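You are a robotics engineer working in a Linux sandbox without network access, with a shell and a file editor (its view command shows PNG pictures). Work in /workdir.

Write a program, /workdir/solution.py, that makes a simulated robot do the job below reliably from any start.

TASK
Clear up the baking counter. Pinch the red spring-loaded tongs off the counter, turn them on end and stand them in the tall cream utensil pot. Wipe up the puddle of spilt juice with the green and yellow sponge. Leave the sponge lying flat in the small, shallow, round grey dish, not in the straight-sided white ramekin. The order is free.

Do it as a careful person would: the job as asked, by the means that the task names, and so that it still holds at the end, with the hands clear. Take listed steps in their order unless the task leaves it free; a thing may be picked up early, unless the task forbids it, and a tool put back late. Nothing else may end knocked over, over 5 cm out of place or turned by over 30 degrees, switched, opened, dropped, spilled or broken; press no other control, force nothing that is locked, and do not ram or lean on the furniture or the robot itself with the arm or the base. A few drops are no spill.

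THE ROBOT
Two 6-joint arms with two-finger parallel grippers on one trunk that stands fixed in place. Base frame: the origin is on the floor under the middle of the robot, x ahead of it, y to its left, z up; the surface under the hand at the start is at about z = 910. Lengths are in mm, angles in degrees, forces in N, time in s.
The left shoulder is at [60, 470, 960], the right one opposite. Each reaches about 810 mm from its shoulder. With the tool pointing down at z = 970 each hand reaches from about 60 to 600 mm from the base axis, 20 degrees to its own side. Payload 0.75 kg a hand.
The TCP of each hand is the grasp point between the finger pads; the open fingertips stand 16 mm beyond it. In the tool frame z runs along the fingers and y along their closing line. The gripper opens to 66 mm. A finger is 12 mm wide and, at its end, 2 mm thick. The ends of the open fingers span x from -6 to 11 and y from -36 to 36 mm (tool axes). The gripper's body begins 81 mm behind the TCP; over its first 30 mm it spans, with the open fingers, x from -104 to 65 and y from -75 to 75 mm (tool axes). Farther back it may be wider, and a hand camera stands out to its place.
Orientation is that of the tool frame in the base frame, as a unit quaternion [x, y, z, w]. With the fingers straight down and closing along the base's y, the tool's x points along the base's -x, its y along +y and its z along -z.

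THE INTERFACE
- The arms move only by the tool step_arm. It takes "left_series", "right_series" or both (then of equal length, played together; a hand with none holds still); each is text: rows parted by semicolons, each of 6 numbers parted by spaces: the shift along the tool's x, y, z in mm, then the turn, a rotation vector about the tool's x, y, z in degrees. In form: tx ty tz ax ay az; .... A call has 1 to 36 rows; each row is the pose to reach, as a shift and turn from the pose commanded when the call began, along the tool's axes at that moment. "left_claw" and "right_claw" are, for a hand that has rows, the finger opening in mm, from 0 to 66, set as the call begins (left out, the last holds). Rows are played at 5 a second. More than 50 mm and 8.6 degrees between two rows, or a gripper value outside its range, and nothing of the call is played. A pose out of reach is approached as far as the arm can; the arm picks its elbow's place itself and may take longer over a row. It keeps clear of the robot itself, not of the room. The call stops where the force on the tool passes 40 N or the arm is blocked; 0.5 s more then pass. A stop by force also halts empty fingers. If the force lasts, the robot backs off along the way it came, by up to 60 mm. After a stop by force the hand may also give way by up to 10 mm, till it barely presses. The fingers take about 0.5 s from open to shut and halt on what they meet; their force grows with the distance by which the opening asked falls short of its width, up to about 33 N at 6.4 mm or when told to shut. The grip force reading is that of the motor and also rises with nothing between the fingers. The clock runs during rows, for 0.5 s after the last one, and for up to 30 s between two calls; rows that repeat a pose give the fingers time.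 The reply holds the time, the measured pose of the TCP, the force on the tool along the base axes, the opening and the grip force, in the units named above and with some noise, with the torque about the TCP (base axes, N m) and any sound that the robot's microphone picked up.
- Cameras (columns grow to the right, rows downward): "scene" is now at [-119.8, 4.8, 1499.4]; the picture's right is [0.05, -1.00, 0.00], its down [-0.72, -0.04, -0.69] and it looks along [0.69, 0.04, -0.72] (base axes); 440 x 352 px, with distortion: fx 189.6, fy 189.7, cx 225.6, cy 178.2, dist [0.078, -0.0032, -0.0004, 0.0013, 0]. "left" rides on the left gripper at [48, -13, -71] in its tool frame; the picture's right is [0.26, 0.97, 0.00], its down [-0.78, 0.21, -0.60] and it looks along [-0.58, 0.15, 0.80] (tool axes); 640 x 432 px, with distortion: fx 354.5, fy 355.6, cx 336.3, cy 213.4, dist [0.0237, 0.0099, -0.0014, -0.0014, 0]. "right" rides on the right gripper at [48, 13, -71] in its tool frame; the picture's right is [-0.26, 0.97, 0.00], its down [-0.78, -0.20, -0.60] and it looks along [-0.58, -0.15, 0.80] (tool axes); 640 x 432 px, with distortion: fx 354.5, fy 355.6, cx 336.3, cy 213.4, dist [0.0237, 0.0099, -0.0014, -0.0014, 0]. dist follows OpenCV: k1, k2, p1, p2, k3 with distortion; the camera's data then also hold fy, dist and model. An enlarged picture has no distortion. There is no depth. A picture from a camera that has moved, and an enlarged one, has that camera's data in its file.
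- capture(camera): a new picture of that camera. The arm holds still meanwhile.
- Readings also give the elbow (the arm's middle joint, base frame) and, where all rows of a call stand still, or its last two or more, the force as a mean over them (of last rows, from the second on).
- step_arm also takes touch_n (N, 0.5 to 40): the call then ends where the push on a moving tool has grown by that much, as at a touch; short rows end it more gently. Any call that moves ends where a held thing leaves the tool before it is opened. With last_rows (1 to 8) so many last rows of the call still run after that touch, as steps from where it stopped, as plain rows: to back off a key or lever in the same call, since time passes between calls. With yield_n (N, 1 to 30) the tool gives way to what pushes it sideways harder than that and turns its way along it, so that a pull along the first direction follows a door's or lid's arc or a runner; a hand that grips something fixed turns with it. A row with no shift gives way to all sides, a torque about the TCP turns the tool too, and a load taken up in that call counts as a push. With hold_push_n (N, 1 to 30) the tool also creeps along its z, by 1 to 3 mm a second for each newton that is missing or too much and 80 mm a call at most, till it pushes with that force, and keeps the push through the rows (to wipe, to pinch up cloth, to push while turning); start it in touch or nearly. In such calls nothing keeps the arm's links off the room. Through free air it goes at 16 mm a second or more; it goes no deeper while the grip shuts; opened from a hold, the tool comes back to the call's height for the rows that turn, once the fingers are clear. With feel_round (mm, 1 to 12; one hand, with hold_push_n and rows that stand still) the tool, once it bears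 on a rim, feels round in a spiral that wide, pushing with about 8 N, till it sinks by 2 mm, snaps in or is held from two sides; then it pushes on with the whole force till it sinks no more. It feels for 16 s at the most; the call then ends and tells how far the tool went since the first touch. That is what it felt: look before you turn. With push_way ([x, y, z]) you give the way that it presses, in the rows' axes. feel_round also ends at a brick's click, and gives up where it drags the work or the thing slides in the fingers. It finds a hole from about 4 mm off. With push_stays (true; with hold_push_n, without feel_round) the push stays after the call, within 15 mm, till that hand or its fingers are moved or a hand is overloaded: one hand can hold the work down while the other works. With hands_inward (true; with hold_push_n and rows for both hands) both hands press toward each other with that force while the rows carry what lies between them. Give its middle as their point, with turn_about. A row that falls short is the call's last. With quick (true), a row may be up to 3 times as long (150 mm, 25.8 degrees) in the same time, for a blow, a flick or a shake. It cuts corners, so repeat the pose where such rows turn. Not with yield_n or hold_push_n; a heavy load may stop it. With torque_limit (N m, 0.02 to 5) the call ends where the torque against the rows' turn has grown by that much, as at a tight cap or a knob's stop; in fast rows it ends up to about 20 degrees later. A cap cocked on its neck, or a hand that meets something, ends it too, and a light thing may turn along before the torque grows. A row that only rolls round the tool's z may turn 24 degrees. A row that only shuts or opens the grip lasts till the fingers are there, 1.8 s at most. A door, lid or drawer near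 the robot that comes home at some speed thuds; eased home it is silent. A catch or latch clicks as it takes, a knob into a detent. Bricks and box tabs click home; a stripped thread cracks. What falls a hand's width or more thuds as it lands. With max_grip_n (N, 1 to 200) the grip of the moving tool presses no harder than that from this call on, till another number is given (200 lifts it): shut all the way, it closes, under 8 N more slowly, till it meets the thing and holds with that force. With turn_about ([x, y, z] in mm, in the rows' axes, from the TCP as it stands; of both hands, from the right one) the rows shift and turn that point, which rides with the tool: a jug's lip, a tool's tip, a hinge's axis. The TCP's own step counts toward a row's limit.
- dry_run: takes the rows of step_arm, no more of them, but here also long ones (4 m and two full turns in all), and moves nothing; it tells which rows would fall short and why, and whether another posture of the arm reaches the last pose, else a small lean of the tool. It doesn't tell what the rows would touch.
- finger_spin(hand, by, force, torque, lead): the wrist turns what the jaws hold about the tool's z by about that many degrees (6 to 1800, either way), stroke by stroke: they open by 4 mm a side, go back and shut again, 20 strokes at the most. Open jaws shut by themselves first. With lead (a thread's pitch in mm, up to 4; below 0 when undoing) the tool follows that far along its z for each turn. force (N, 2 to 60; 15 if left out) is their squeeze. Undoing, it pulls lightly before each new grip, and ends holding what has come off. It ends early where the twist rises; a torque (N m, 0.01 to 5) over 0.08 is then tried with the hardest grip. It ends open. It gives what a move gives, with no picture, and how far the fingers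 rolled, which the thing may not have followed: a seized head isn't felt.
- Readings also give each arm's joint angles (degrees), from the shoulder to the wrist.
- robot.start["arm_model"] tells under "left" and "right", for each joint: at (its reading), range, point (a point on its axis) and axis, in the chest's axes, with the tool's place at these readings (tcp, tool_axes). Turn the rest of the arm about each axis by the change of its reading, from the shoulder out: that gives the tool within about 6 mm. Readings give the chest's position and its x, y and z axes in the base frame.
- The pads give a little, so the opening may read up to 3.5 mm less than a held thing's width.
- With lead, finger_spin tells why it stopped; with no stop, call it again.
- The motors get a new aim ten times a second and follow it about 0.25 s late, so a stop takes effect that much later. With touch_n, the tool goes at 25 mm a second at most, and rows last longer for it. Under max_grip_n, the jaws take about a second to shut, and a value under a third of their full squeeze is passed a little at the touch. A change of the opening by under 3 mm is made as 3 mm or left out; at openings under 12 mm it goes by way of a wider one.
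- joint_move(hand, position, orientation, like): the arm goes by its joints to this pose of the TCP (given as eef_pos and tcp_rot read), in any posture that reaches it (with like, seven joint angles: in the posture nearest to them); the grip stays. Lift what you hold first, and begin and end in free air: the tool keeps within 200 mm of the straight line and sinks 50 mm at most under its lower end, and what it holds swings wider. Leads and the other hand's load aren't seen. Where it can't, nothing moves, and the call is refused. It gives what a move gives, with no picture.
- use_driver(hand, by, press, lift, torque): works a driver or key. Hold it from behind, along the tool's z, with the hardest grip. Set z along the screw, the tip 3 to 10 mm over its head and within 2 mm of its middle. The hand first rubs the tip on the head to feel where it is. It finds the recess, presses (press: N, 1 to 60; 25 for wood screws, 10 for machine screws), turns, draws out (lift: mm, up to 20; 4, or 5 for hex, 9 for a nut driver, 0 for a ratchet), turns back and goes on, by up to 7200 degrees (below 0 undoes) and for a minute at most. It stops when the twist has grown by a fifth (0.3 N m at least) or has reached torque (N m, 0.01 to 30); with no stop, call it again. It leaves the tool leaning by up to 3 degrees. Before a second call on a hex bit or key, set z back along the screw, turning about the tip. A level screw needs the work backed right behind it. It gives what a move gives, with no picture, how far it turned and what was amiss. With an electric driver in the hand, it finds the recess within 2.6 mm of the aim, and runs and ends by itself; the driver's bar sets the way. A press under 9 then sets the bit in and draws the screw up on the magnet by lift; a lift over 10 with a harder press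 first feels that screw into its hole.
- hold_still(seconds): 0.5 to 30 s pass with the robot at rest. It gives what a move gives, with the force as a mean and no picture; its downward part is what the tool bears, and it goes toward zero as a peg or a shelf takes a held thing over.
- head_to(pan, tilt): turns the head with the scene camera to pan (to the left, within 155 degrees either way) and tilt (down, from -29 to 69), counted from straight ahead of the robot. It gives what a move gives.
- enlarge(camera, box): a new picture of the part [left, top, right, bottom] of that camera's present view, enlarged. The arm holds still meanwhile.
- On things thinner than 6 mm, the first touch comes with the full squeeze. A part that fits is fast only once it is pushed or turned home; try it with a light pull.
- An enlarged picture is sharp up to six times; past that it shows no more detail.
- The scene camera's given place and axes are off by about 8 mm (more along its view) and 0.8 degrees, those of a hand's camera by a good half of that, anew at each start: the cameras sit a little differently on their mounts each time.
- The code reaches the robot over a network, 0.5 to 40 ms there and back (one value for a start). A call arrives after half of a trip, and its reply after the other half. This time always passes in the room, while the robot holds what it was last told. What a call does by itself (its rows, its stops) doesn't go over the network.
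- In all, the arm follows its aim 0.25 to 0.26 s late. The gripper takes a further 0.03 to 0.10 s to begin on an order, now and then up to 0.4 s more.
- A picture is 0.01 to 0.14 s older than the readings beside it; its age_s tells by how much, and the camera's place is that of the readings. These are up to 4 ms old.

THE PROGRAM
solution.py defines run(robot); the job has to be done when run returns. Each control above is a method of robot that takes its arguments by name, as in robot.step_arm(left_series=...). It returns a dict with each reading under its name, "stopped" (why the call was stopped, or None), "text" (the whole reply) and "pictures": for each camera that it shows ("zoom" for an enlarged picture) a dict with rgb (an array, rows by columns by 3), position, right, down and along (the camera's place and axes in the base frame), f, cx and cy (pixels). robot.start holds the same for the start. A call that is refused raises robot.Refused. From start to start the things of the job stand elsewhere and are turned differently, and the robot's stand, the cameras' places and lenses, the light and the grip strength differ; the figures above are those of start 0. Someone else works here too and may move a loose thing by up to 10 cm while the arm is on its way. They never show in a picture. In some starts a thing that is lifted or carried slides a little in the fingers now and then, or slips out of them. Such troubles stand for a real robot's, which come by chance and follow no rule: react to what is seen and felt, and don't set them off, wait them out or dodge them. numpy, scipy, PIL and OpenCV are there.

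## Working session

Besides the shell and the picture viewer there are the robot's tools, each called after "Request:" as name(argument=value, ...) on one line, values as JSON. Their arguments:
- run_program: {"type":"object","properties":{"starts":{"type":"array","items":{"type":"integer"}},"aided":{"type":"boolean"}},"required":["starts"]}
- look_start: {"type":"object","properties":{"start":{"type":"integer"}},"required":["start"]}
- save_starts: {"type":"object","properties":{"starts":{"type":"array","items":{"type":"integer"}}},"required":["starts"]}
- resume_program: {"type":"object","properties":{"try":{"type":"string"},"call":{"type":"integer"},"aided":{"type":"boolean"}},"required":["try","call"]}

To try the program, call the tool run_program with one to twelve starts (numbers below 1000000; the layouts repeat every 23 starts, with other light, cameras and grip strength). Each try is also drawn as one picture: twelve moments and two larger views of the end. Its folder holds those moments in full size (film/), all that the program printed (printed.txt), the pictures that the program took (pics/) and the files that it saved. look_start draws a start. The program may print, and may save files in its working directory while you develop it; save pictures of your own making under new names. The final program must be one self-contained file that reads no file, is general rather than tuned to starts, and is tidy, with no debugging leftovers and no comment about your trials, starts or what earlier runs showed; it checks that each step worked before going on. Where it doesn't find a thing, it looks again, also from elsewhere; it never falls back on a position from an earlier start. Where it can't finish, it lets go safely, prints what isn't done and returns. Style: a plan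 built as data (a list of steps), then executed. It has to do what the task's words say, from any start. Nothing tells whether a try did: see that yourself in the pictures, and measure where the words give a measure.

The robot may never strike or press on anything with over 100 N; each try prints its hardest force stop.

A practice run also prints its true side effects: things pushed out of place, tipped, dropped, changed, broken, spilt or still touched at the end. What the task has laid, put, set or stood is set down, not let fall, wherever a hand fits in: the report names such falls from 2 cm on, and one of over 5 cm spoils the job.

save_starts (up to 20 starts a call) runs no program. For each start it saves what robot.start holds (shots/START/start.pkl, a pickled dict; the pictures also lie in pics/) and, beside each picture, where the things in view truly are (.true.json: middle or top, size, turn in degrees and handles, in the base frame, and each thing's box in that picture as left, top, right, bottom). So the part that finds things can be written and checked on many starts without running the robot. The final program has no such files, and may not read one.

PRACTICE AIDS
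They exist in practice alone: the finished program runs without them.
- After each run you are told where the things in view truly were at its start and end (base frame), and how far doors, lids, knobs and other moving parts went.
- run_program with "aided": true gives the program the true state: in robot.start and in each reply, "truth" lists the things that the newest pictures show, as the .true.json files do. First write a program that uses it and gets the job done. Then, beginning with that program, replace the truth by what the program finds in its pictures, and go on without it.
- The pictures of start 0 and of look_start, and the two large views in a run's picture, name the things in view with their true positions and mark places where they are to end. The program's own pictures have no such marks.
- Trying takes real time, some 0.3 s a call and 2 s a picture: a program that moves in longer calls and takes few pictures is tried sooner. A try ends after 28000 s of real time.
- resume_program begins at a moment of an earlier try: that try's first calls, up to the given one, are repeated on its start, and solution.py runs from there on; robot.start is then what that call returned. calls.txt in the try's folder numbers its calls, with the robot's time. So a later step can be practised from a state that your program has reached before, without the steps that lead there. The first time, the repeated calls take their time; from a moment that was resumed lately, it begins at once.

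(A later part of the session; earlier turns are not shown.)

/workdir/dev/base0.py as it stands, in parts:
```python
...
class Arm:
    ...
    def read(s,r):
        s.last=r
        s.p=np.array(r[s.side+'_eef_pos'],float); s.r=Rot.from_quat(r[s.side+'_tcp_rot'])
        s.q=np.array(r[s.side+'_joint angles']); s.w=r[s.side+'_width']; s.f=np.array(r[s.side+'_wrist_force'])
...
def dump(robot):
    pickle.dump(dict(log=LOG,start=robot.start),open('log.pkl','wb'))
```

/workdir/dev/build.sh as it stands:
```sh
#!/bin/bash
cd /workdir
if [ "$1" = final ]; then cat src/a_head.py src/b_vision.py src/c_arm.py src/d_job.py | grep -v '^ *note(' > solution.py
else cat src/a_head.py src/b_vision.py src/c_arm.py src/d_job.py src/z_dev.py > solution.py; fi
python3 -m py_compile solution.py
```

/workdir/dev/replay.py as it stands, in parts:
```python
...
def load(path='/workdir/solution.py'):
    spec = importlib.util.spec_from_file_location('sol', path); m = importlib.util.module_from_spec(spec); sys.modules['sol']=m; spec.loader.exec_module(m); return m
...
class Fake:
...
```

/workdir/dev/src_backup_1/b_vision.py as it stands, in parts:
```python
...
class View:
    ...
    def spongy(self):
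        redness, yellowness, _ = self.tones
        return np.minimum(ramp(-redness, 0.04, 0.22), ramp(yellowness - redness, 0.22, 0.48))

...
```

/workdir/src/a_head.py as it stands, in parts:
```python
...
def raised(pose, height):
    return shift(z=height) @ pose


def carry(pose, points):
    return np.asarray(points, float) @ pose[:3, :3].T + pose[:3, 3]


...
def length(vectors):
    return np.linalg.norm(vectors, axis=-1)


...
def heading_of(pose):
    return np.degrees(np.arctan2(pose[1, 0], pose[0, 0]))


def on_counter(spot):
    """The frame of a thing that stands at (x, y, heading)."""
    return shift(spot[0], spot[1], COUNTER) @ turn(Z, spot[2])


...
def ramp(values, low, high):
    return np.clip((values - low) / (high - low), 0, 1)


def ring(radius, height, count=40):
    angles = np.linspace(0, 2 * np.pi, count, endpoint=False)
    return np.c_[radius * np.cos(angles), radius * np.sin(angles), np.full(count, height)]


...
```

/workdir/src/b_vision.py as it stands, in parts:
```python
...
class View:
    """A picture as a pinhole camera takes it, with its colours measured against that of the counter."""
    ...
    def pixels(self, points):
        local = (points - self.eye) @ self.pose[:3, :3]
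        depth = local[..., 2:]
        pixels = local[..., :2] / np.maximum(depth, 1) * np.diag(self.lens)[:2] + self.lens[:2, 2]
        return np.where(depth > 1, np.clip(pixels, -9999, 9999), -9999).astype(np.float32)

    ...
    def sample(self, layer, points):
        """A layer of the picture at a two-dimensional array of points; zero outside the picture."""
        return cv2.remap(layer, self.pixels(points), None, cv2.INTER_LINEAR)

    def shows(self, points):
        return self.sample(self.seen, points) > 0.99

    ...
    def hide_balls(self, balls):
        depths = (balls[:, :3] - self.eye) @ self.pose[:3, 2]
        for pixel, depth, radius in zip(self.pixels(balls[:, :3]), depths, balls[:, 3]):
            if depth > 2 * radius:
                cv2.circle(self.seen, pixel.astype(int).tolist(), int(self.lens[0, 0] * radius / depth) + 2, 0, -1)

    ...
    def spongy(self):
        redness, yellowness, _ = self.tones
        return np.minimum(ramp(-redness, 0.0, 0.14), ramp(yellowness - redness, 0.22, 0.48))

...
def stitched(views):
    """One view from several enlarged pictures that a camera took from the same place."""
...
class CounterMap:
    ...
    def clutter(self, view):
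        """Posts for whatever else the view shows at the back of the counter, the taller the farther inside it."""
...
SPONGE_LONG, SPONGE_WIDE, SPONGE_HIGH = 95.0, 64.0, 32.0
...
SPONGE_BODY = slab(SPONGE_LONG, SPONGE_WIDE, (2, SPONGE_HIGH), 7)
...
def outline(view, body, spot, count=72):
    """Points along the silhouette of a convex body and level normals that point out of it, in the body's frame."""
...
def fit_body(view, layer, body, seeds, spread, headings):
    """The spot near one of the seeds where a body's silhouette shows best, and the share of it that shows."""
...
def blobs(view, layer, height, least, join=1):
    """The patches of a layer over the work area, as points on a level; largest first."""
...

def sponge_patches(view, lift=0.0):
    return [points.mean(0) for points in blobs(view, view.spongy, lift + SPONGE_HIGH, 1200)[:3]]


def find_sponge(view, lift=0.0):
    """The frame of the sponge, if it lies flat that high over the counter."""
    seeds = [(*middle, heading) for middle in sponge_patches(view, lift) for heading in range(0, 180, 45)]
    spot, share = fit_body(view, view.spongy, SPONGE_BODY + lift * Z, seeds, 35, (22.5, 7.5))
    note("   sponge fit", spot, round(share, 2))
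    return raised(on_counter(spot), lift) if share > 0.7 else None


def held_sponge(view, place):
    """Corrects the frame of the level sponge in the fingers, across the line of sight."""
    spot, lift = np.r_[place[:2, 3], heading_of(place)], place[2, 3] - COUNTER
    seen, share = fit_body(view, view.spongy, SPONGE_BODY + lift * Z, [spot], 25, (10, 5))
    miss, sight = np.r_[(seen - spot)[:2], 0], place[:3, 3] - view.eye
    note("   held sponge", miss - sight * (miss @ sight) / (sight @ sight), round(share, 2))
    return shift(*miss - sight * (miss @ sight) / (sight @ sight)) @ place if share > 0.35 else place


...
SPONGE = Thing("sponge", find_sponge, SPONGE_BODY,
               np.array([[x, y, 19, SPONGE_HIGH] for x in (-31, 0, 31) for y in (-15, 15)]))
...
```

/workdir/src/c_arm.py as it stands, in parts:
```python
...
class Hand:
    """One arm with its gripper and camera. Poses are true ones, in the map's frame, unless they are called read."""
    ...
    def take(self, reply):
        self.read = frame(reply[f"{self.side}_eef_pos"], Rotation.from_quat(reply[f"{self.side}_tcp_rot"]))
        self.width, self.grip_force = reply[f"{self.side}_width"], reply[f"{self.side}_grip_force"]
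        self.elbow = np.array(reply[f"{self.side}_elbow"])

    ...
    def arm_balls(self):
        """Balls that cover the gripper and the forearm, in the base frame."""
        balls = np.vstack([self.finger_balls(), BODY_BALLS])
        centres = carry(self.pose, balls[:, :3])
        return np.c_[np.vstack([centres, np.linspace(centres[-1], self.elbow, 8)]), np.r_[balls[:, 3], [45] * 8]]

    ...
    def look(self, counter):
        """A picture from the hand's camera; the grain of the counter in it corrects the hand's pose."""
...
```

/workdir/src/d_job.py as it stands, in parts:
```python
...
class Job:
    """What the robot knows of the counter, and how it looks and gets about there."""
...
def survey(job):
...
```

```bash
cd /workdir; sed -n 340,700p src/d_job.py; cat /tmp/r4.py; cat dev/replay.py
```

```text
    def cost(option):
        flip, lean, _ = option
        poses = [place @ pose for pose in straddle(*option)]
        camera_below = poses[-1][2, 0] < -0.1
        cost = job.cost(job.right, poses, touched) + abs(lean) / 2 + 8 * camera_below
        return cost if cost >= UNREACHABLE else cost + min(later_cost(flip, lean), 300)

    best = cheapest(product((0, 180), range(-40, 41, 5), (-1, 1)), cost, "reach the sponge")
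    note("sponge plan", best)
    return job.right, straddle(*best)


def pick_up_sponge(job):
    job.flat = False
    hand, way = job.approach(SPONGE, plan_sponge)
    job.flat = True
    place = job.places[SPONGE]
    for pose in way:
        hand.settle(place @ pose, within=4, speed=40)
    hand.grasp(SPONGE, shift(y=-way[-1][1, 3]) @ way[-1], SQUEEZED)
    hand.grip = raised(hand.grip, hand.pose[2, 3] - (place @ way[-1])[2, 3])
    hand.move(raised(hand.pose, 25), speed=60)


def plan_wiping(job, hand):
    """The poses of the best lap, and a pose beside it from which the head sees the wiped place."""
    laps = [lap(job, heading) for heading in HEADINGS]
    costs = wiping_costs(job, laps, hand.grip, hand.load_place)
    corners, _ = laps[cheapest(range(len(laps)), costs.__getitem__, "wipe there")]
    middle = on_counter([*job.juice.mean(0), heading_of(corners[0])]) @ hand.grip
    aside = cheapest([shift(x, y, 40) @ middle for x, y in ((100, 0), (80, -80), (0, -130))],
                     lambda pose: job.cost(hand, [pose]), "get off the juice")
    note("wipe heading", heading_of(corners[0]), "cut", _, "body gap", gaps([corner @ hand.grip for corner in corners], BODY_BALLS, job.posts(())).min())
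    return [corner @ hand.grip for corner in corners], aside


def wipe_up_juice(job):
    """Wipes till the juice is gone and a further round leaves the place no paler."""
    hand = job.holder(SPONGE)
    if job.juice is None:
        job.juice = next((juice for juice in map(find_juice, job.wide_views()) if juice is not None), None)
    if job.juice is None:
        raise Trouble("the juice is nowhere to be seen")
    points = on_the_counter(job.juice)
    press, before = 4, None
    for _ in range(6):
        for thing in (POT, DISH):
            job.glance(thing)
        corners, aside = plan_wiping(job, hand)
        job.travel(hand, raised(corners[0], 25))
        for corner in corners * 2 + corners[:1]:
            hand.move(raised(corner, -press), speed=80, touching=True)
        hand.move(raised(hand.pose, 25), speed=80)
        job.travel(hand, aside)
        view = job.zoom(points[0].mean(0), 260)
        shown = view.shows(points)
        if shown.mean() < 0.8:
            raise Trouble("the wiped place is hidden")
        tint = view.sample(cv2.GaussianBlur(view.tones[1], (0, 0), 4), points)
        wet = np.mean(view.sample(cv2.GaussianBlur(view.juicy, (0, 0), 1.5), points)[shown] > 0.5)
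        note("wiped: wet", round(wet, 3), "paler", None if before is None else np.percentile((before - tint)[shown], [5, 50, 95]) * 100)
        if wet < 0.02 and before is not None and np.percentile((before - tint)[shown], 90) < 0.03:
            job.wiped = True
            return
        press, before = min(press + 3 * (wet >= 0.02), 10), tint
    raise Trouble("juice is left on the counter")


def lay_sponge_in_dish(job):
    hand = job.holder(SPONGE)

    def seat(heading):
        return job.places[DISH] @ turn(Z, heading) @ shift(z=DISH_HIGH)

    def over_dish(heading, height):
        return raised(seat(heading), height) @ hand.grip

    def cost(heading):
        pose = over_dish(heading, 0)
        return job.cost(hand, [pose, *slide_off(seat(heading), hand.grip)], (DISH,)) + twist(hand.pose, pose) / 6

    for _ in range(4):
        job.find(DISH)
        heading = cheapest(HEADINGS, cost, "reach the dish")
        job.travel(hand, over_dish(heading, 20))
        view = job.zoom(raised(job.places[DISH], DISH_HIGH)[:3, 3], 300)
        hand.grip = inverse(held_sponge(view, hand.load_place)) @ hand.pose
        if dish_shows_at(view, job.places[DISH]):
            break
        hand.move(raised(hand.pose, 70))
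    else:
        raise Trouble("the dish does not stay where it is seen")
    hand.settle(over_dish(heading, 10), within=3)
    hand.move(over_dish(heading, -3), speed=30, touching=True)
    job.places[SPONGE] = seat(heading)
    hand.release()
    beside, beyond, above = slide_off(seat(heading), hand.grip)
    for pose in (beside, beyond):
        hand.move(pose, speed=40, touching=True)
    hand.jaws(SQUEEZED)
    if hand.squeezes:
        hand.grasp(SPONGE, inverse(seat(heading)) @ nudged(beside, 0.35 * offset(beside, beyond)), SQUEEZED)
        hand.move(raised(hand.pose, 25), speed=60)
        raise Trouble("the sponge came along with the fingers")
    hand.move(above, speed=60)
    hand.release()
    check_sponge(job)


def check_sponge(job):
    """It takes a sponge that lies flat to show the same outline to the hand and to the head."""
    job.flat = job.laid = False
    seen = job.sight(SPONGE, job.right.look(job.counter)) is not None
    job.park(job.right)
    job.glance(DISH)
    job.flat = seen and job.stays(SPONGE, 20, job.close_up(SPONGE))
    job.laid = job.flat and is_on_dish(job.places[SPONGE])
    note("sponge in dish", off_middle(job))
    if not job.laid:
        raise Trouble("the sponge does not lie flat in the dish")


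def off_middle(job):
    """Where the middle of the dish is in the sponge's frame."""
    return carry(inverse(job.places[SPONGE]), job.places[DISH][:3, 3])[:2]


def plan_centring(job):
    miss = off_middle(job)
    axis = np.argmax(abs(miss))
    toward = turn(Z, 90 * axis + 180 * (miss[axis] < 0))
    touch = -(SPONGE_LONG, SPONGE_WIDE)[axis] / 2 - 6

    def way(flip, lean):
        return [toward @ pose for pose in push(touch - 18, touch + abs(miss[axis]), 14, flip, lean)]

    def cost(option):
        poses = [job.places[SPONGE] @ pose for pose in way(*option)]
        return job.cost(job.right, poses, (SPONGE, DISH)) + option[0] / 6 + abs(option[1])

    return job.right, way(*cheapest(product((0, 180), (-20, -10, 0, 10, 20)), cost, "reach the sponge"))


def centre_sponge(job):
    job.flat = job.laid = False
    hand, way = job.approach(SPONGE, plan_centring)
    push_along(hand, [job.places[SPONGE] @ pose for pose in way])
    check_sponge(job)


# ---------------------------------------------------------------- the tongs

PINCH = 98.0
HOVER = POT_HIGH + 35


def pinch(flip, lean):
    """The tool's pose in the frame of the tongs."""
    return shift(x=PINCH) @ fingertips_at(15, flip, lean) @ shift(z=10.5)


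def on_end(pot, azimuth, tilt):
    """The frame of the tongs on end in the pot, with their tips on its floor."""
    depth = (POT_HIGH - POT_FLOOR) / 2
    return (pot @ turn(Z, azimuth) @ shift(z=POT_FLOOR + depth) @ turn(Y, 90 + tilt)
            @ shift(depth / np.cos(np.radians(tilt)) - TONGS_LONG, 0, -TONGS_HIGH / 2))


def plan_standing(job, hand, grip, tilts=(0, -7, 7, -14, 14)):
    """The cost and the (azimuth, tilt) of the best way into the pot; the head should see the tongs from their side."""
    pot = job.places[POT]
    sight = np.arctan2(*(pot[:2, 3] - job.head.eye[:2])[::-1])

    def cost(option):
        poses = [on_end(pot, *option) @ shift(x=-rise) @ grip for rise in (0, 80, HOVER)]
        cost = strain(hand.leeway(poses + [poses[0] @ shift(z=-70)]))
        if cost < UNREACHABLE:
            cost += crowding(gaps(poses, BODY_BALLS, job.posts((TONGS,))))
        return cost + 2 * abs(option[1]) + 30 * np.cos(np.radians(option[0]) - sight) ** 2

    return min((cost(option), option) for option in product(range(60, 301, 15), tilts))


def plan_tongs(job):
    def way(flip, lean):
        return [pinch(flip, lean) @ shift(z=-back) for back in (100, 45, 0)]

    def cost(option):
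        hand, flip, lean = option
        poses = [job.places[TONGS] @ pose for pose in way(flip, lean)]
        cost = job.cost(hand, poses + [raised(poses[-1], 40)], (TONGS,)) + (lean - 15) ** 2 / 20 + flip / 5
        return cost if cost >= UNREACHABLE else cost + plan_standing(job, hand, pinch(flip, lean), (0, -10, 10))[0]

    hand, flip, lean = cheapest(product(job.hands, (0, 180), (-20, -10, 0, 8, 15, 22)), cost, "reach the tongs")
    note("tongs plan", hand.side, flip, lean)
    return hand, way(flip, lean)


def pinch_tongs(job):
    job.turned = False
    job.find(POT)
    hand, way = job.approach(TONGS, plan_tongs)
    hand.settle(job.places[TONGS] @ way[0], speed=50)
    hand.grasp(TONGS, way[0], 4)
    hand.move(raised(hand.pose, 40), speed=60)


def turn_tongs_on_end(job):
    """Holds them on end over the pot, looking again till both are seen where they should be."""
    hand = job.holder(TONGS)
    for _ in range(5):
        cost, stance = plan_standing(job, hand, hand.grip)
        note("standing", round(cost, 1), stance)
        if cost >= UNREACHABLE:
            raise Trouble("there is no way to reach into the pot")
        job.travel(hand, on_end(job.places[POT], *stance) @ shift(x=-HOVER) @ hand.grip)
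        view = job.zoom(raised(job.places[POT], 230)[:3, 3], 520)
        if not job.stays(POT, 200, view):
            job.find(POT)
            continue
        place = held_tongs(view, hand.load_place, hand.grip[0, 3])
        if place is None:
            raise Trouble("the tongs are not to be seen in the hand")
        hand.grip = inverse(place) @ hand.pose
        job.places[TONGS] = on_end(job.places[POT], *stance)
        miss = offset(place, job.places[TONGS] @ shift(x=-HOVER))
        if length(miss[:3]) < 20 and length(miss[3:]) < 8:
            job.turned = True
            return
    raise Trouble("the tongs do not come to hang over the pot")


def stand_tongs_in_pot(job):
    hand, seat = job.holder(TONGS), job.places[TONGS]
    job.turned = False
    hand.settle(seat @ shift(x=15 - HOVER) @ hand.grip, within=4)
    for rise in (130, 115, 80, 50, 34, 22, 14, 8, 2, -4, -10, -16):
        goal = seat @ shift(x=-rise) @ hand.grip
        if gaps(goal, hand.finger_balls(), [*job.places[POT][:2, 3], POT_RADIUS, POT_HIGH]).min() < 2:
            break
        hand.move(goal, speed=60, touching=True)
        held_back = offset(hand.pose, goal)[:3] @ seat[:3, 0]
        note("lower", rise, round(held_back, 1))
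        if held_back > 7:
            break
    if rise > 60 or not job.stays(POT, 12, job.close_up(POT)):
        hand.move(seat @ shift(x=-HOVER) @ hand.grip, speed=60)
        raise Trouble("the tongs do not go into the pot")
    hand.move(raised(hand.pose, 1), touching=True)
    hand.release(26, 38, 52)
    job.stood = True
    job.back_off(hand, 100)
    job.stood = tongs_stand_in(job.zoom(raised(job.places[POT], 160)[:3, 3], 400), job.places[POT])
    if not job.stood:
        raise Trouble("the tongs do not stand in the pot")


def clear_hands_and_check(job):
    for hand in job.hands:
        job.park(hand)
    if job.laid:
        job.glance(DISH)
        job.find(SPONGE)
        job.laid = is_on_dish(job.places[SPONGE])
    if job.stood:
        job.find(POT)
        job.stood = tongs_stand_in(job.zoom(raised(job.places[POT], 160)[:3, 3], 400), job.places[POT])
    job.checked = True


# ---------------------------------------------------------------- the plan

@dataclass(frozen=True)
class Step:
    """A step is taken while it is not done. With its last try spent, the other steps with its thing go as well."""
    words: str
    act: Callable
    done: Callable
    tries: int
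    thing: Thing = None


PLAN = [
    Step("look over the counter", survey, lambda job: job.counter, 2),
    Step("push the sponge flat", push_sponge_flat, lambda job: job.flat, 6, SPONGE),
    Step("pick up the sponge", pick_up_sponge, lambda job: job.laid or job.holder(SPONGE), 8, SPONGE),
    Step("wipe up the juice", wipe_up_juice, lambda job: job.wiped or not job.holder(SPONGE), 5),
    Step("lay the sponge in the dish", lay_sponge_in_dish, lambda job: job.laid, 6, SPONGE),
    Step("push the sponge to the middle of the dish", centre_sponge, lambda job: length(off_middle(job)) < 12, 4, SPONGE),
    Step("pinch the tongs", pinch_tongs, lambda job: job.stood or job.holder(TONGS), 6, TONGS),
    Step("turn the tongs on end", turn_tongs_on_end, lambda job: job.stood or job.turned, 7, TONGS),
    Step("stand the tongs in the pot", stand_tongs_in_pot, lambda job: job.stood, 4, TONGS),
    Step("clear the hands and check the work", clear_hands_and_check, lambda job: job.checked, 4),
]


def run(robot):
    job, tries, dropped = Job(robot), Counter(), set()

    def attempt(words, act):
        try:
            act(job)
        except (Trouble, robot.Refused) as trouble:
            print(f"Could not {words}: {trouble}.")
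            return False
        return True

    while step := next((step for step in PLAN if step not in dropped and not step.done(job)), None):
        note("=====", step.words)
        job.checked = False
        tries[step] += 1
        if tries[step] > step.tries:
            dropped |= {other for other in PLAN if other is step or step.thing and other.thing is step.thing}
            if step.thing:
                attempt("let go safely", Job.put_back)
        elif not attempt(step.words, step.act):
            attempt("get clear", Job.recover)
    undone = [words for words, done in (("wipe up the juice", job.wiped), ("lay the sponge in the dish", job.laid),
                                        ("stand the tongs in the pot", job.stood)) if not done]
    print("Not done: " + "; ".join(undone) + "." if undone else "The counter is cleared.")
import sys,glob,os; sys.path.insert(0,'/workdir/dev')
from replay import *
S=load(); sh=[]
def note(*a):
    if 'sponge fit' in a[0]: sh.append(a[2])
S.note=note
for run in sorted(glob.glob('/workdir/runs/02[789]_*')):
    f=Fake(os.path.basename(run)); job=S.Job(f); sh.clear(); S.survey(job)
    tr={t['name']:t for t in f.log[1][2]['truth']}
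    e=[job.places[k][:2,3]-tr[n]['centre'][:2] for k,n in ((S.SPONGE,'sponge'),(S.DISH,'soap dish'),(S.POT,'utensil pot'))]
    v=S.View(f.log[-3][2]['pictures']['zoom']); v.white=job.head.white
    pl=S.find_sponge(v,31)
    zs=[r for n,k,r in f.log if n=='enlarge']; pan=S.stitched([S.View(z['pictures']['zoom']) for z in zs[:4]]); pan.white=job.head.white
    print(os.path.basename(run)[4:], sh, np.round(e[0]-e[1]), np.round(e[0]-e[2]), [(np.round(m).astype(int).tolist(), int(S.length(job.clutter[:,:2]-m).min())) for m in S.sponge_patches(pan)])
import pickle, sys, glob, importlib.util, numpy as np
def load(path='/workdir/solution.py'):
    spec = importlib.util.spec_from_file_location('sol', path); m = importlib.util.module_from_spec(spec); sys.modules['sol']=m; spec.loader.exec_module(m); return m
class End(BaseException): pass
class Fake:
    class Refused(Exception): pass
    def __init__(s, run):
        d = pickle.load(open(f'/workdir/runs/{run}/log.pkl','rb')); s.start=d['start']; s.log=d['log']; s.n=0
    def __getattr__(s, name):
        def call(**kw):
            if s.n>=len(s.log) or s.log[s.n][0]!=name: raise End()
            s.n+=1; return s.log[s.n-1][2]
        return call
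```

```bash
cd /workdir; python3 - <<'E'
import re
p='src/b_vision.py'; s=open(p).read()
s=s.replace("ramp(-redness, 0.0, 0.14), ramp(yellowness - redness, 0.22, 0.48))","ramp(-redness, 0.04, 0.22), ramp(yellowness - redness, 0.22, 0.48))")
old=s[s.index("def sponge_patches"):s.index("def held_sponge")]
new='''def sponge_patches(view, lift=0.0):
    return [points.mean(0) for points in blobs(view, 2 * view.spongy, lift + SPONGE_HIGH, 1200)[:3]]


def find_sponge(view, lift=0.0):
    """The frame of the sponge, if it lies flat that high over the counter. Its yellow face shows more faintly."""
    seeds = [(*middle, heading) for middle in sponge_patches(view, lift) for heading in range(0, 180, 45)]
    for layer in (view.spongy, np.minimum(2.5 * view.spongy, 1)):
        spot, share = fit_body(view, layer, SPONGE_BODY + lift * Z, seeds, 35, (22.5, 7.5))
        note("   sponge fit", spot, round(share, 2))
        if share > 0.7:
            return raised(on_counter(spot), lift)
    return None


'''
s=s.replace(old,new); open(p,'w').write(s)
E
bash dev/build.sh
cat > /tmp/r4.py <<'E'
import sys,glob,os; sys.path.insert(0,'/workdir/dev')
from replay import *
from multiprocessing import Pool
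S=load(); sh=[]
def note(*a):
    if 'sponge fit' in a[0]: sh.append(float(a[2]))
S.note=note
def one(run):
    try: f=Fake(os.path.basename(run))
    except Exception: return run+' nolog'
    job=S.Job(f); sh.clear()
    try: S.survey(job)
    except End: return run+' end'
    tr={t['name']:t for t in f.log[1][2].get('truth',[])}
    if S.SPONGE not in job.places: return f'{run} NO SPONGE {sh}'
    e=[job.places[k][:2,3]-tr[n]['centre'][:2] for k,n in ((S.SPONGE,'sponge'),(S.DISH,'soap dish'),(S.POT,'utensil pot'))]
    sh.append('|')
    if 'zoom' in f.log[-3][2]['pictures']:
        v=S.View(f.log[-3][2]['pictures']['zoom']); v.white=job.head.white
        pl=S.find_sponge(v,31)
    zs=[r for n,k,r in f.log if n=='enlarge']; pan=S.stitched([S.View(z['pictures']['zoom']) for z in zs[:4]]); pan.white=job.head.white
    return f"{os.path.basename(run)} {sh} {np.round(e[0]-e[1])} {[(np.round(m).astype(int).tolist(), int(S.length(job.clutter[:,:2]-m).min())) for m in S.sponge_patches(pan)]}"
with Pool(4) as p:
    for r in p.imap(one, sorted(glob.glob('/workdir/runs/02[789]_*'))): print(r)
E
nproc; time python3 /tmp/r4.py
```

```text
2
027_start10 [0.93, '|', 0.97] [ 4. -1.] [([524, -132], 133)]
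027_start11 [1.0, '|', 0.82] [-0.  0.] [([391, -218], 128), ([583, -452], 9)]
027_start12 [0.92, '|', 0.92] [2. 1.] [([479, -141], 126), ([597, -452], 8)]
027_start13 [0.93, '|', 0.99] [4. 4.] [([547, -191], 142)]
027_start4 [0.83, '|', 0.85] [-1. -2.] [([475, -160], 130), ([604, -494], 7)]
027_start7 [0.99, '|', 0.89] [ 1. -4.] [([410, -120], 124), ([566, -440], 7), ([618, -315], 5)]
027_start8 [0.92, '|', 0.94] [-2.  0.] [([482, -168], 108), ([605, -463], 6)]
027_start9 [0.92, '|', 0.94] [-0.  3.] [([442, -98], 132), ([600, -460], 0)]
028_start12 [0.92, '|', 0.94] [2. 2.] [([478, -141], 126), ([597, -452], 8)]
028_start14 [0.88, '|', 0.96] [-1. -4.] [([437, -200], 118), ([556, -506], 6), ([609, -382], 10)]
028_start15 [0.75, '|', 0.97] [-1.  6.] [([453, -128], 110), ([594, -423], 5)]
028_start16 [0.97, '|', 1.0] [-3.  0.] [([419, -77], 117), ([575, -410], 10), ([619, -280], 0)]
028_start17 [0.93, '|', 0.94] [1. 3.] [([480, -192], 119), ([605, -506], 8)]
028_start18 [1.0, '|', 0.93] [0. 2.] [([468, -166], 131)]
029_start0 [0.72, '|'] [-0.  3.] [([484, -127], 119)]
029_start19 [0.92, '|', 0.96] [-1. -2.] [([447, -93], 112), ([584, -407], 8), ([624, -272], 9)]
029_start20 [0.92, '|', 0.94] [ 4. -1.] [([452, -84], 120), ([597, -411], 9)]
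029_start21 [0.94, '|', 0.96] [3. 1.] [([489, -66], 130)]
029_start22 [0.93, '|', 0.93] [4. 2.] [([446, -68], 123), ([595, -406], 7)]
029_start24 [0.75, '|', 0.89] [-2.  2.] [([443, -115], 124), ([594, -456], 5)]
029_start25 [0.9, '|', 0.88] [0. 4.] [([539, -151], 138)]
029_start26 [0.94, '|', 0.93] [-2. -4.] [([456, -157], 117), ([600, -400], 1)]
real	0m16.731s
user	0m29.241s
sys	0m2.182s
```

```bash
cd /workdir; grep -n -A8 "def find_sponge" dev/src_backup_1/b_vision.py; cat > /tmp/r5.py <<'E'
import sys,glob,os; sys.path.insert(0,'/workdir/dev')
from replay import *
import cv2
S=load(); S.note=lambda *a:None
out=[]
for run in ('029_start0','029_start24','028_start15','027_start4'):
    f=Fake(run); job=S.Job(f); S.survey(job)
    zs=[r for n,k,r in f.log if n=='enlarge']; pan=S.stitched([S.View(z['pictures']['zoom']) for z in zs[:4]]); pan.white=job.head.white
    pl=job.places[S.SPONGE]; c=pan.pixels(S.carry(pl,[0,0,16])).astype(int); r=75
    px=pan.pixels(S.carry(pl,S.outline(pan,S.SPONGE_BODY,np.r_[pl[:2,3],S.heading_of(pl)])[0]))
    row=[]
    for lay in (pan.rgb, np.dstack([pan.spongy*255]*3)):
        im=cv2.resize(lay[c[1]-r:c[1]+r,c[0]-r:c[0]+r].clip(0,255).astype(np.uint8),None,fx=2.5,fy=2.5,interpolation=cv2.INTER_CUBIC)
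        for p in px: cv2.circle(im,tuple(((p-c+r+0.5)*2.5).astype(int).tolist()),1,(255,0,0),-1)
        row.append(im)
    out.append(np.vstack(row))
cv2.imwrite('/workdir/view/a.png',np.hstack(out)[...,::-1])
E
python3 /tmp/r5.py
```

```text
295:def find_sponge(view, lift=0.0):
296-    """The frame of the sponge, lying flat or on its side, that high over the counter."""
297-    seeds = [(*points.mean(0), heading) for points in blobs(view, view.spongy, lift + SPONGE_HIGH, 1200)[:2]
298-             for heading in range(0, 180, 45)]
299-    best, found = 0.45, None
300-    for posture in (shift(z=lift), raised(ON_SIDE, lift)):
301-        spot, share = fit_body(view, view.spongy, carry(posture, SPONGE_BODY), seeds, 35, (22.5, 7.5))
302-        note("   sponge fit", spot, round(share, 2))
303-        if share > best:
```

View /workdir/view/a.png

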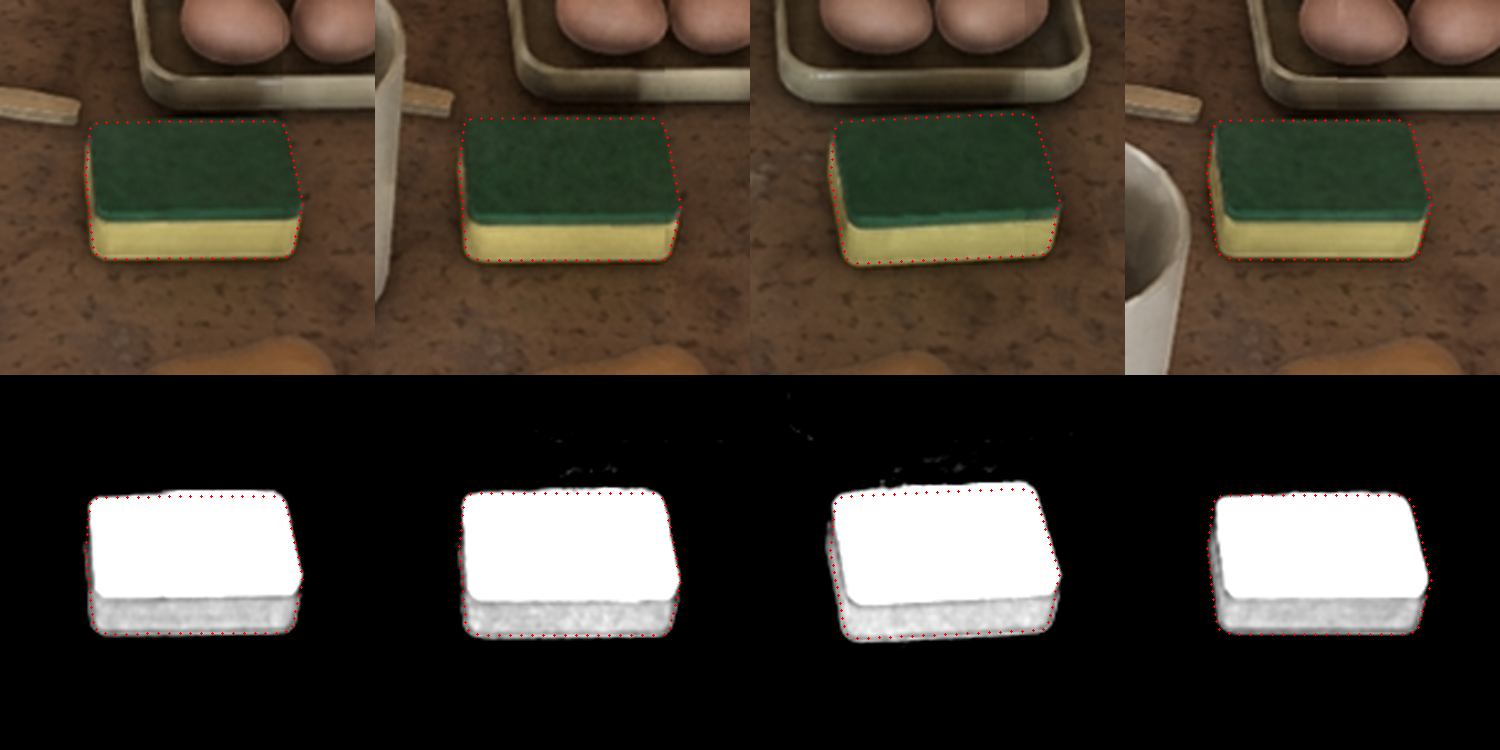

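```bash
cd /workdir; ls -t /tmp/*.py | head -20; for f in /tmp/r3.py /tmp/r2.py; do echo "--- $f"; cat $f; done; ls runs | awk -F_ '{print $1}' | uniq -c | tail -20; cat dev/exp_lay.py; cat dev/cyc.sh
```

```text
/tmp/r5.py
/tmp/r4.py
/tmp/r3.py
/tmp/sh.py
/tmp/r2.py
/tmp/r1.py
--- /tmp/r3.py
import sys; sys.path.insert(0,'/workdir/dev')
from replay import *
import cv2
S=load(); S.note=lambda *a:None
f=Fake('030_start0')
orig=S.Hand.look
ims=[]
def look(self,counter):
    v=orig(self,counter)
    if f.n in (34,81):
        r,y,b=v.tones
        print(f.n,v.white,[(round(float(r[p]),2),round(float(y[p]),2),round(float(b[p]),2),round(float(v.spongy[p]),2)) for p in ((100,380),(50,350),(150,400))], v.rgb[100,380])
    if f.n>=81: raise End()
    return v
S.Hand.look=look
try: S._run(f)
except End: pass
--- /tmp/r2.py
import sys,time,glob,os; sys.path.insert(0,'/workdir/dev')
from replay import *
S=load(); 
def note(*a):
    if a[0] in ('sponge plan','wipe heading') or 'cheapest' in a[0]: print(*[round(x,1) if isinstance(x,float) else x for x in a],end=' | ')
S.note=note
for run in sys.argv[1:]:
    f=Fake(os.path.basename(run)); job=S.Job(f); S.survey(job)
    print(os.path.basename(run), 'juice-pot gap', round(S.length(job.juice-job.places[S.POT][:2,3]).min()-55), 'dish', round(S.length(job.juice-job.places[S.DISH][:2,3]).min()-45), end=' ')
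    t=time.time(); hand,way=S.plan_sponge(job); t=time.time()-t
    hand.load=S.SPONGE; hand.grip=S.shift(y=-way[-1][1,3])@way[-1]; hand.read=job.places[S.SPONGE]@way[-1]
    S.plan_wiping(job,hand); print(round(t,1))
      1 011
      1 012
      1 013
      1 014
      6 015
      1 016
      1 017
      1 018
      3 019
      1 020
      1 021
      4 022
      4 023
      1 024
      3 025
      3 026
      8 027
      6 028
      8 029
      4 030

def _run(robot):
    job = Job(robot)
    survey(job)
    for k in range(8):
        try:
            print("##### cycle", k)
            pick_up_sponge(job)
            job.park = lambda hand: None
            lay_sponge_in_dish(job)
            del job.park
            job.travel(job.right, shift(-60, -120, 60) @ job.right.pose)
        except Trouble as t:
            job.__dict__.pop("park", None)
            print("Could not", t); job.recover()
            if "stay" in str(t) or "nowhere" in str(t): break
#!/bin/bash
for d in $(ls -d /workdir/runs/$1_start* | sort -V); do echo "## $(basename $d) open $(grep -o 'w 6[0-9]\.[0-9]' $d/printed.txt | tail -1)"; grep -h 'Could not\|Traceback\|Error\|sponge in dish\|sponge plan\|soap dish' $d/printed.txt | sed 's/sponge in dish//; s/sponge plan//; s/ 31\. *\]/]/; s/truth soap dish/D/; s/ 0 None.*//; s/, 926.0//' | cut -c1-60 | tr -s ' ' | tr '\n' '|' ; echo; done
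```

```bash
cd /workdir; cat /tmp/sh.py
```

```text
import sys,glob,os,re
# share of the accepted fit, by view kind, against truth top
import collections
for d in sorted(glob.glob('/workdir/runs/02[789]_*')+glob.glob('/workdir/runs/030_*')):
    L=open(d+'/printed.txt').read().split('\n'); fits=[]; kind='head'; truth=None; out=[]
    for l in L:
        if 'truth sponge' in l:
            m=re.search(r'\[(.*?)\] None None (\S+)',l); c=[float(x) for x in m.group(1).split(',')]; truth=(c[2],float(m.group(2)))
        if l.startswith('look '): kind='hand'; fits=[]
        elif 'sponge fit' in l:
            m=re.search(r'(\[.*\]|None) (\S+)$',l); fits.append(float(m.group(2)))
        elif l.startswith('find sponge') or l.startswith('no sponge'):
            flat=abs(truth[1]-truth[0]-15.5)<2
            sh=fits[-2] if len(fits)>=2 else 0
            if l.startswith('no'): sh=max(fits[0::2])
            out.append(f"{kind[:2]}{'' if flat else '!'}{'x' if l.startswith('no') else ''}{sh}"); fits=[]; kind='head'
        elif l.startswith('play') or l.startswith('====='): kind='head'; fits=[]
    print(os.path.basename(d)[:3]+os.path.basename(d)[9:],' '.join(out[:26]))
```

```bash
cd /workdir; cat > /tmp/ds.py <<'E'
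# dataset of sponge views with truth
import sys,glob,os,pickle; sys.path.insert(0,'/workdir/dev')
from replay import *
from multiprocessing import Pool
S=load(); S.note=lambda *a:None
class R:
    def __init__(s,start): s.start=start
    def capture(s,**k): return s.rep
def one(run):
    try: f=Fake(os.path.basename(run))
    except Exception: return []
    job=S.Job(f)
    try: S.survey(job)
    except BaseException: return []
    r=R(f.start); hand=S.Hand(r,'right'); out=[]
    for i,(n,k,rep) in enumerate(f.log):
        if n=='step_arm': hand.take(rep)
        if i<6 or n not in('capture','enlarge'): continue
        tr={t['name']:t for t in rep.get('truth',[])}
        if 'sponge' not in tr or hand.squeezes: continue
        t=tr['sponge']; c=np.array(t['centre']); top=t.get('top_z')
        if n=='capture':
            if k['camera']!='right': continue
            r.rep=rep; hand.take(rep); v=hand.look(job.counter); kind='hand'
        else:
            v=S.View(rep['pictures']['zoom']); v.white=job.head.white; v.hide_balls(hand.arm_balls()); kind='head'
        if v.shows(c[None,None]+S.ring(40,0,12)[None]).mean()<0.6: continue
        flat=abs(top-c[2]-15.5)<2
        if flat and np.random.rand()>0.4: continue
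        v.tones; v.rgb=None; 
        out.append((os.path.basename(run),i+1,kind,flat,c,top,dict(pose=v.pose,lens=v.lens,seen=v.seen.astype(np.uint8),tones=[x.astype(np.float16) for x in v.tones])))
    return out
with Pool(2) as p:
    D=sum(p.map(one, sorted(glob.glob('/workdir/runs/02[2-9]_*')+glob.glob('/workdir/runs/030_*'))),[])
pickle.dump(D,open('/tmp/ds.pkl','wb'))
import collections; print(collections.Counter((d[2],bool(d[3])) for d in D))
E
time python3 /tmp/ds.py; ls -la /tmp/ds.pkl
```

```text
multiprocessing.pool.RemoteTraceback: 
"""
Traceback (most recent call last):
  File "/tmp/ds.py", line 24, in one
    r.rep=rep; hand.take(rep); v=hand.look(job.counter); kind='hand'
               ~~~~~~~~~^^^^^
  File "/workdir/solution.py", line 643, in take
    self.read = frame(reply[f"{self.side}_eef_pos"], Rotation.from_quat(reply[f"{self.side}_tcp_rot"]))
                      ~~~~~^^^^^^^^^^^^^^^^^^^^^^^^
KeyError: 'right_eef_pos'
"""

The above exception was the direct cause of the following exception:

Traceback (most recent call last):
  File "/tmp/ds.py", line 34, in <module>
    D=sum(p.map(one, sorted(glob.glob('/workdir/runs/02[2-9]_*')+glob.glob('/workdir/runs/030_*'))),[])
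          ~~~~~^^^^^^^^^^^^^^^^^^^^^^^^^^^^^^^^^^^^^^^^^^^^^^^^^^^^^^^^^^^^^^^^^^^^^^^^^^^^^^^^^^^^
KeyError: 'right_eef_pos'

real	0m4.476s
user	0m7.138s
sys	0m0.594s
ls: cannot access '/tmp/ds.pkl': No such file or directory
```

```bash
cd /workdir; sed -i 's/r.rep=rep; hand.take(rep); /r.rep=rep; /' /tmp/ds.py; time python3 /tmp/ds.py; ls -la /tmp/ds.pkl
cat > /tmp/ev.py <<'E'
import sys,pickle; sys.path.insert(0,'/workdir/dev')
from replay import *
from multiprocessing import Pool
import cv2
S=load(); S.note=lambda *a:None
D=pickle.load(open('/tmp/ds.pkl','rb'))
def view(d):
    v=S.View.__new__(S.View); v.pose=d['pose']; v.lens=d['lens']; v.seen=d['seen'].astype(np.float32); v.__dict__['tones']=[x.astype(np.float32) for x in d['tones']]; return v
from scipy import ndimage
def resid(view,layer,body,spot,reach=5):
    points, normals = S.outline(view, body, spot)
    steps = np.linspace(-reach, reach, 33)
    probes = S.carry(S.on_counter(spot), points[:, None] + steps[:, None] * normals[:, None])
    fall = -ndimage.gaussian_filter1d(view.sample(layer, probes), 1.5, axis=1, order=1, mode="nearest")
    strongest = np.maximum(fall - 0.5 * fall.max(1, keepdims=True), 0)
    shown = view.shows(probes).all(1)
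    found = shown & (fall.max(1) * 32 / reach > 0.3)
    e=(strongest @ steps)[found] / strongest.sum(1)[found]
    e=e-np.clip(np.median(e),-2,2) if len(e) else e
    return [round(float(np.sum(abs(e)<t)/max(shown.sum(),36)),2) for t in (2,3,4)]
def one(i):
    run,n,kind,flat,c,top,d=D[i]; v=view(d); res=[]
    for lift in (0,31):
        seeds=[(*m,h) for m in S.sponge_patches(v,lift) for h in range(0,180,45)]
        for lay in (v.spongy,np.minimum(2.5*v.spongy,1)):
            spot,sh=S.fit_body(v,lay,S.SPONGE_BODY+lift*S.Z,seeds,35,(22.5,7.5))
            res.append((round(float(sh),2),)+(tuple(resid(v,lay,S.SPONGE_BODY+lift*S.Z,spot)) if spot is not None else (0,0,0)))
    return res
with Pool(2) as p: R=p.map(one,range(len(D)))
pickle.dump(R,open('/tmp/ev.pkl','wb'))
for kind in ('head','hand'):
    for on in (0,1):
        a=np.array([r[2*on] for d,r in zip(D,R) if d[2]==kind and d[3] and (d[4][2]>945)==on])
        print(kind,'flat on dish' if on else 'flat counter',len(a)); print(np.percentile(a,[0,3,10,50],axis=0).round(2).tolist())
for d,r in zip(D,R):
    if not d[3]: print(d[0],d[1],d[2],d[4][2],d[5],'strict',r[0],r[2],'loose',r[1][0],r[3][0])
E
time python3 /tmp/ev.py
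```

```text
multiprocessing.pool.RemoteTraceback: 
"""
Traceback (most recent call last):
  File "/tmp/ds.py", line 24, in one
    r.rep=rep; v=hand.look(job.counter); kind='hand'
                 ~~~~~~~~~^^^^^^^^^^^^^
  File "/workdir/solution.py", line 775, in look
    self.find_mount()
    ~~~~~~~~~~~~~~~^^
  File "/workdir/solution.py", line 803, in find_mount
    shade = np.log(cv2.GaussianBlur(np.mean([each.rgb[..., 0] for each in self.finger_views], 0), (0, 0), 0.8) + 8)
                                             ~~~~~~~~^^^^^^^^
TypeError: 'NoneType' object is not subscriptable
"""

The above exception was the direct cause of the following exception:

Traceback (most recent call last):
  File "/tmp/ds.py", line 34, in <module>
    D=sum(p.map(one, sorted(glob.glob('/workdir/runs/02[2-9]_*')+glob.glob('/workdir/runs/030_*'))),[])
          ~~~~~^^^^^^^^^^^^^^^^^^^^^^^^^^^^^^^^^^^^^^^^^^^^^^^^^^^^^^^^^^^^^^^^^^^^^^^^^^^^^^^^^^^^
TypeError: 'NoneType' object is not subscriptable

real	0m34.008s
user	0m58.259s
sys	0m4.448s
ls: cannot access '/tmp/ds.pkl': No such file or directory
Traceback (most recent call last):
  File "/tmp/ev.py", line 6, in <module>
    D=pickle.load(open('/tmp/ds.pkl','rb'))
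                  ~~~~^^^^^^^^^^^^^^^^^^^^
FileNotFoundError: [Errno 2] No such file or directory: '/tmp/ds.pkl'

real	0m0.374s
user	0m0.530s
sys	0m0.049s
```

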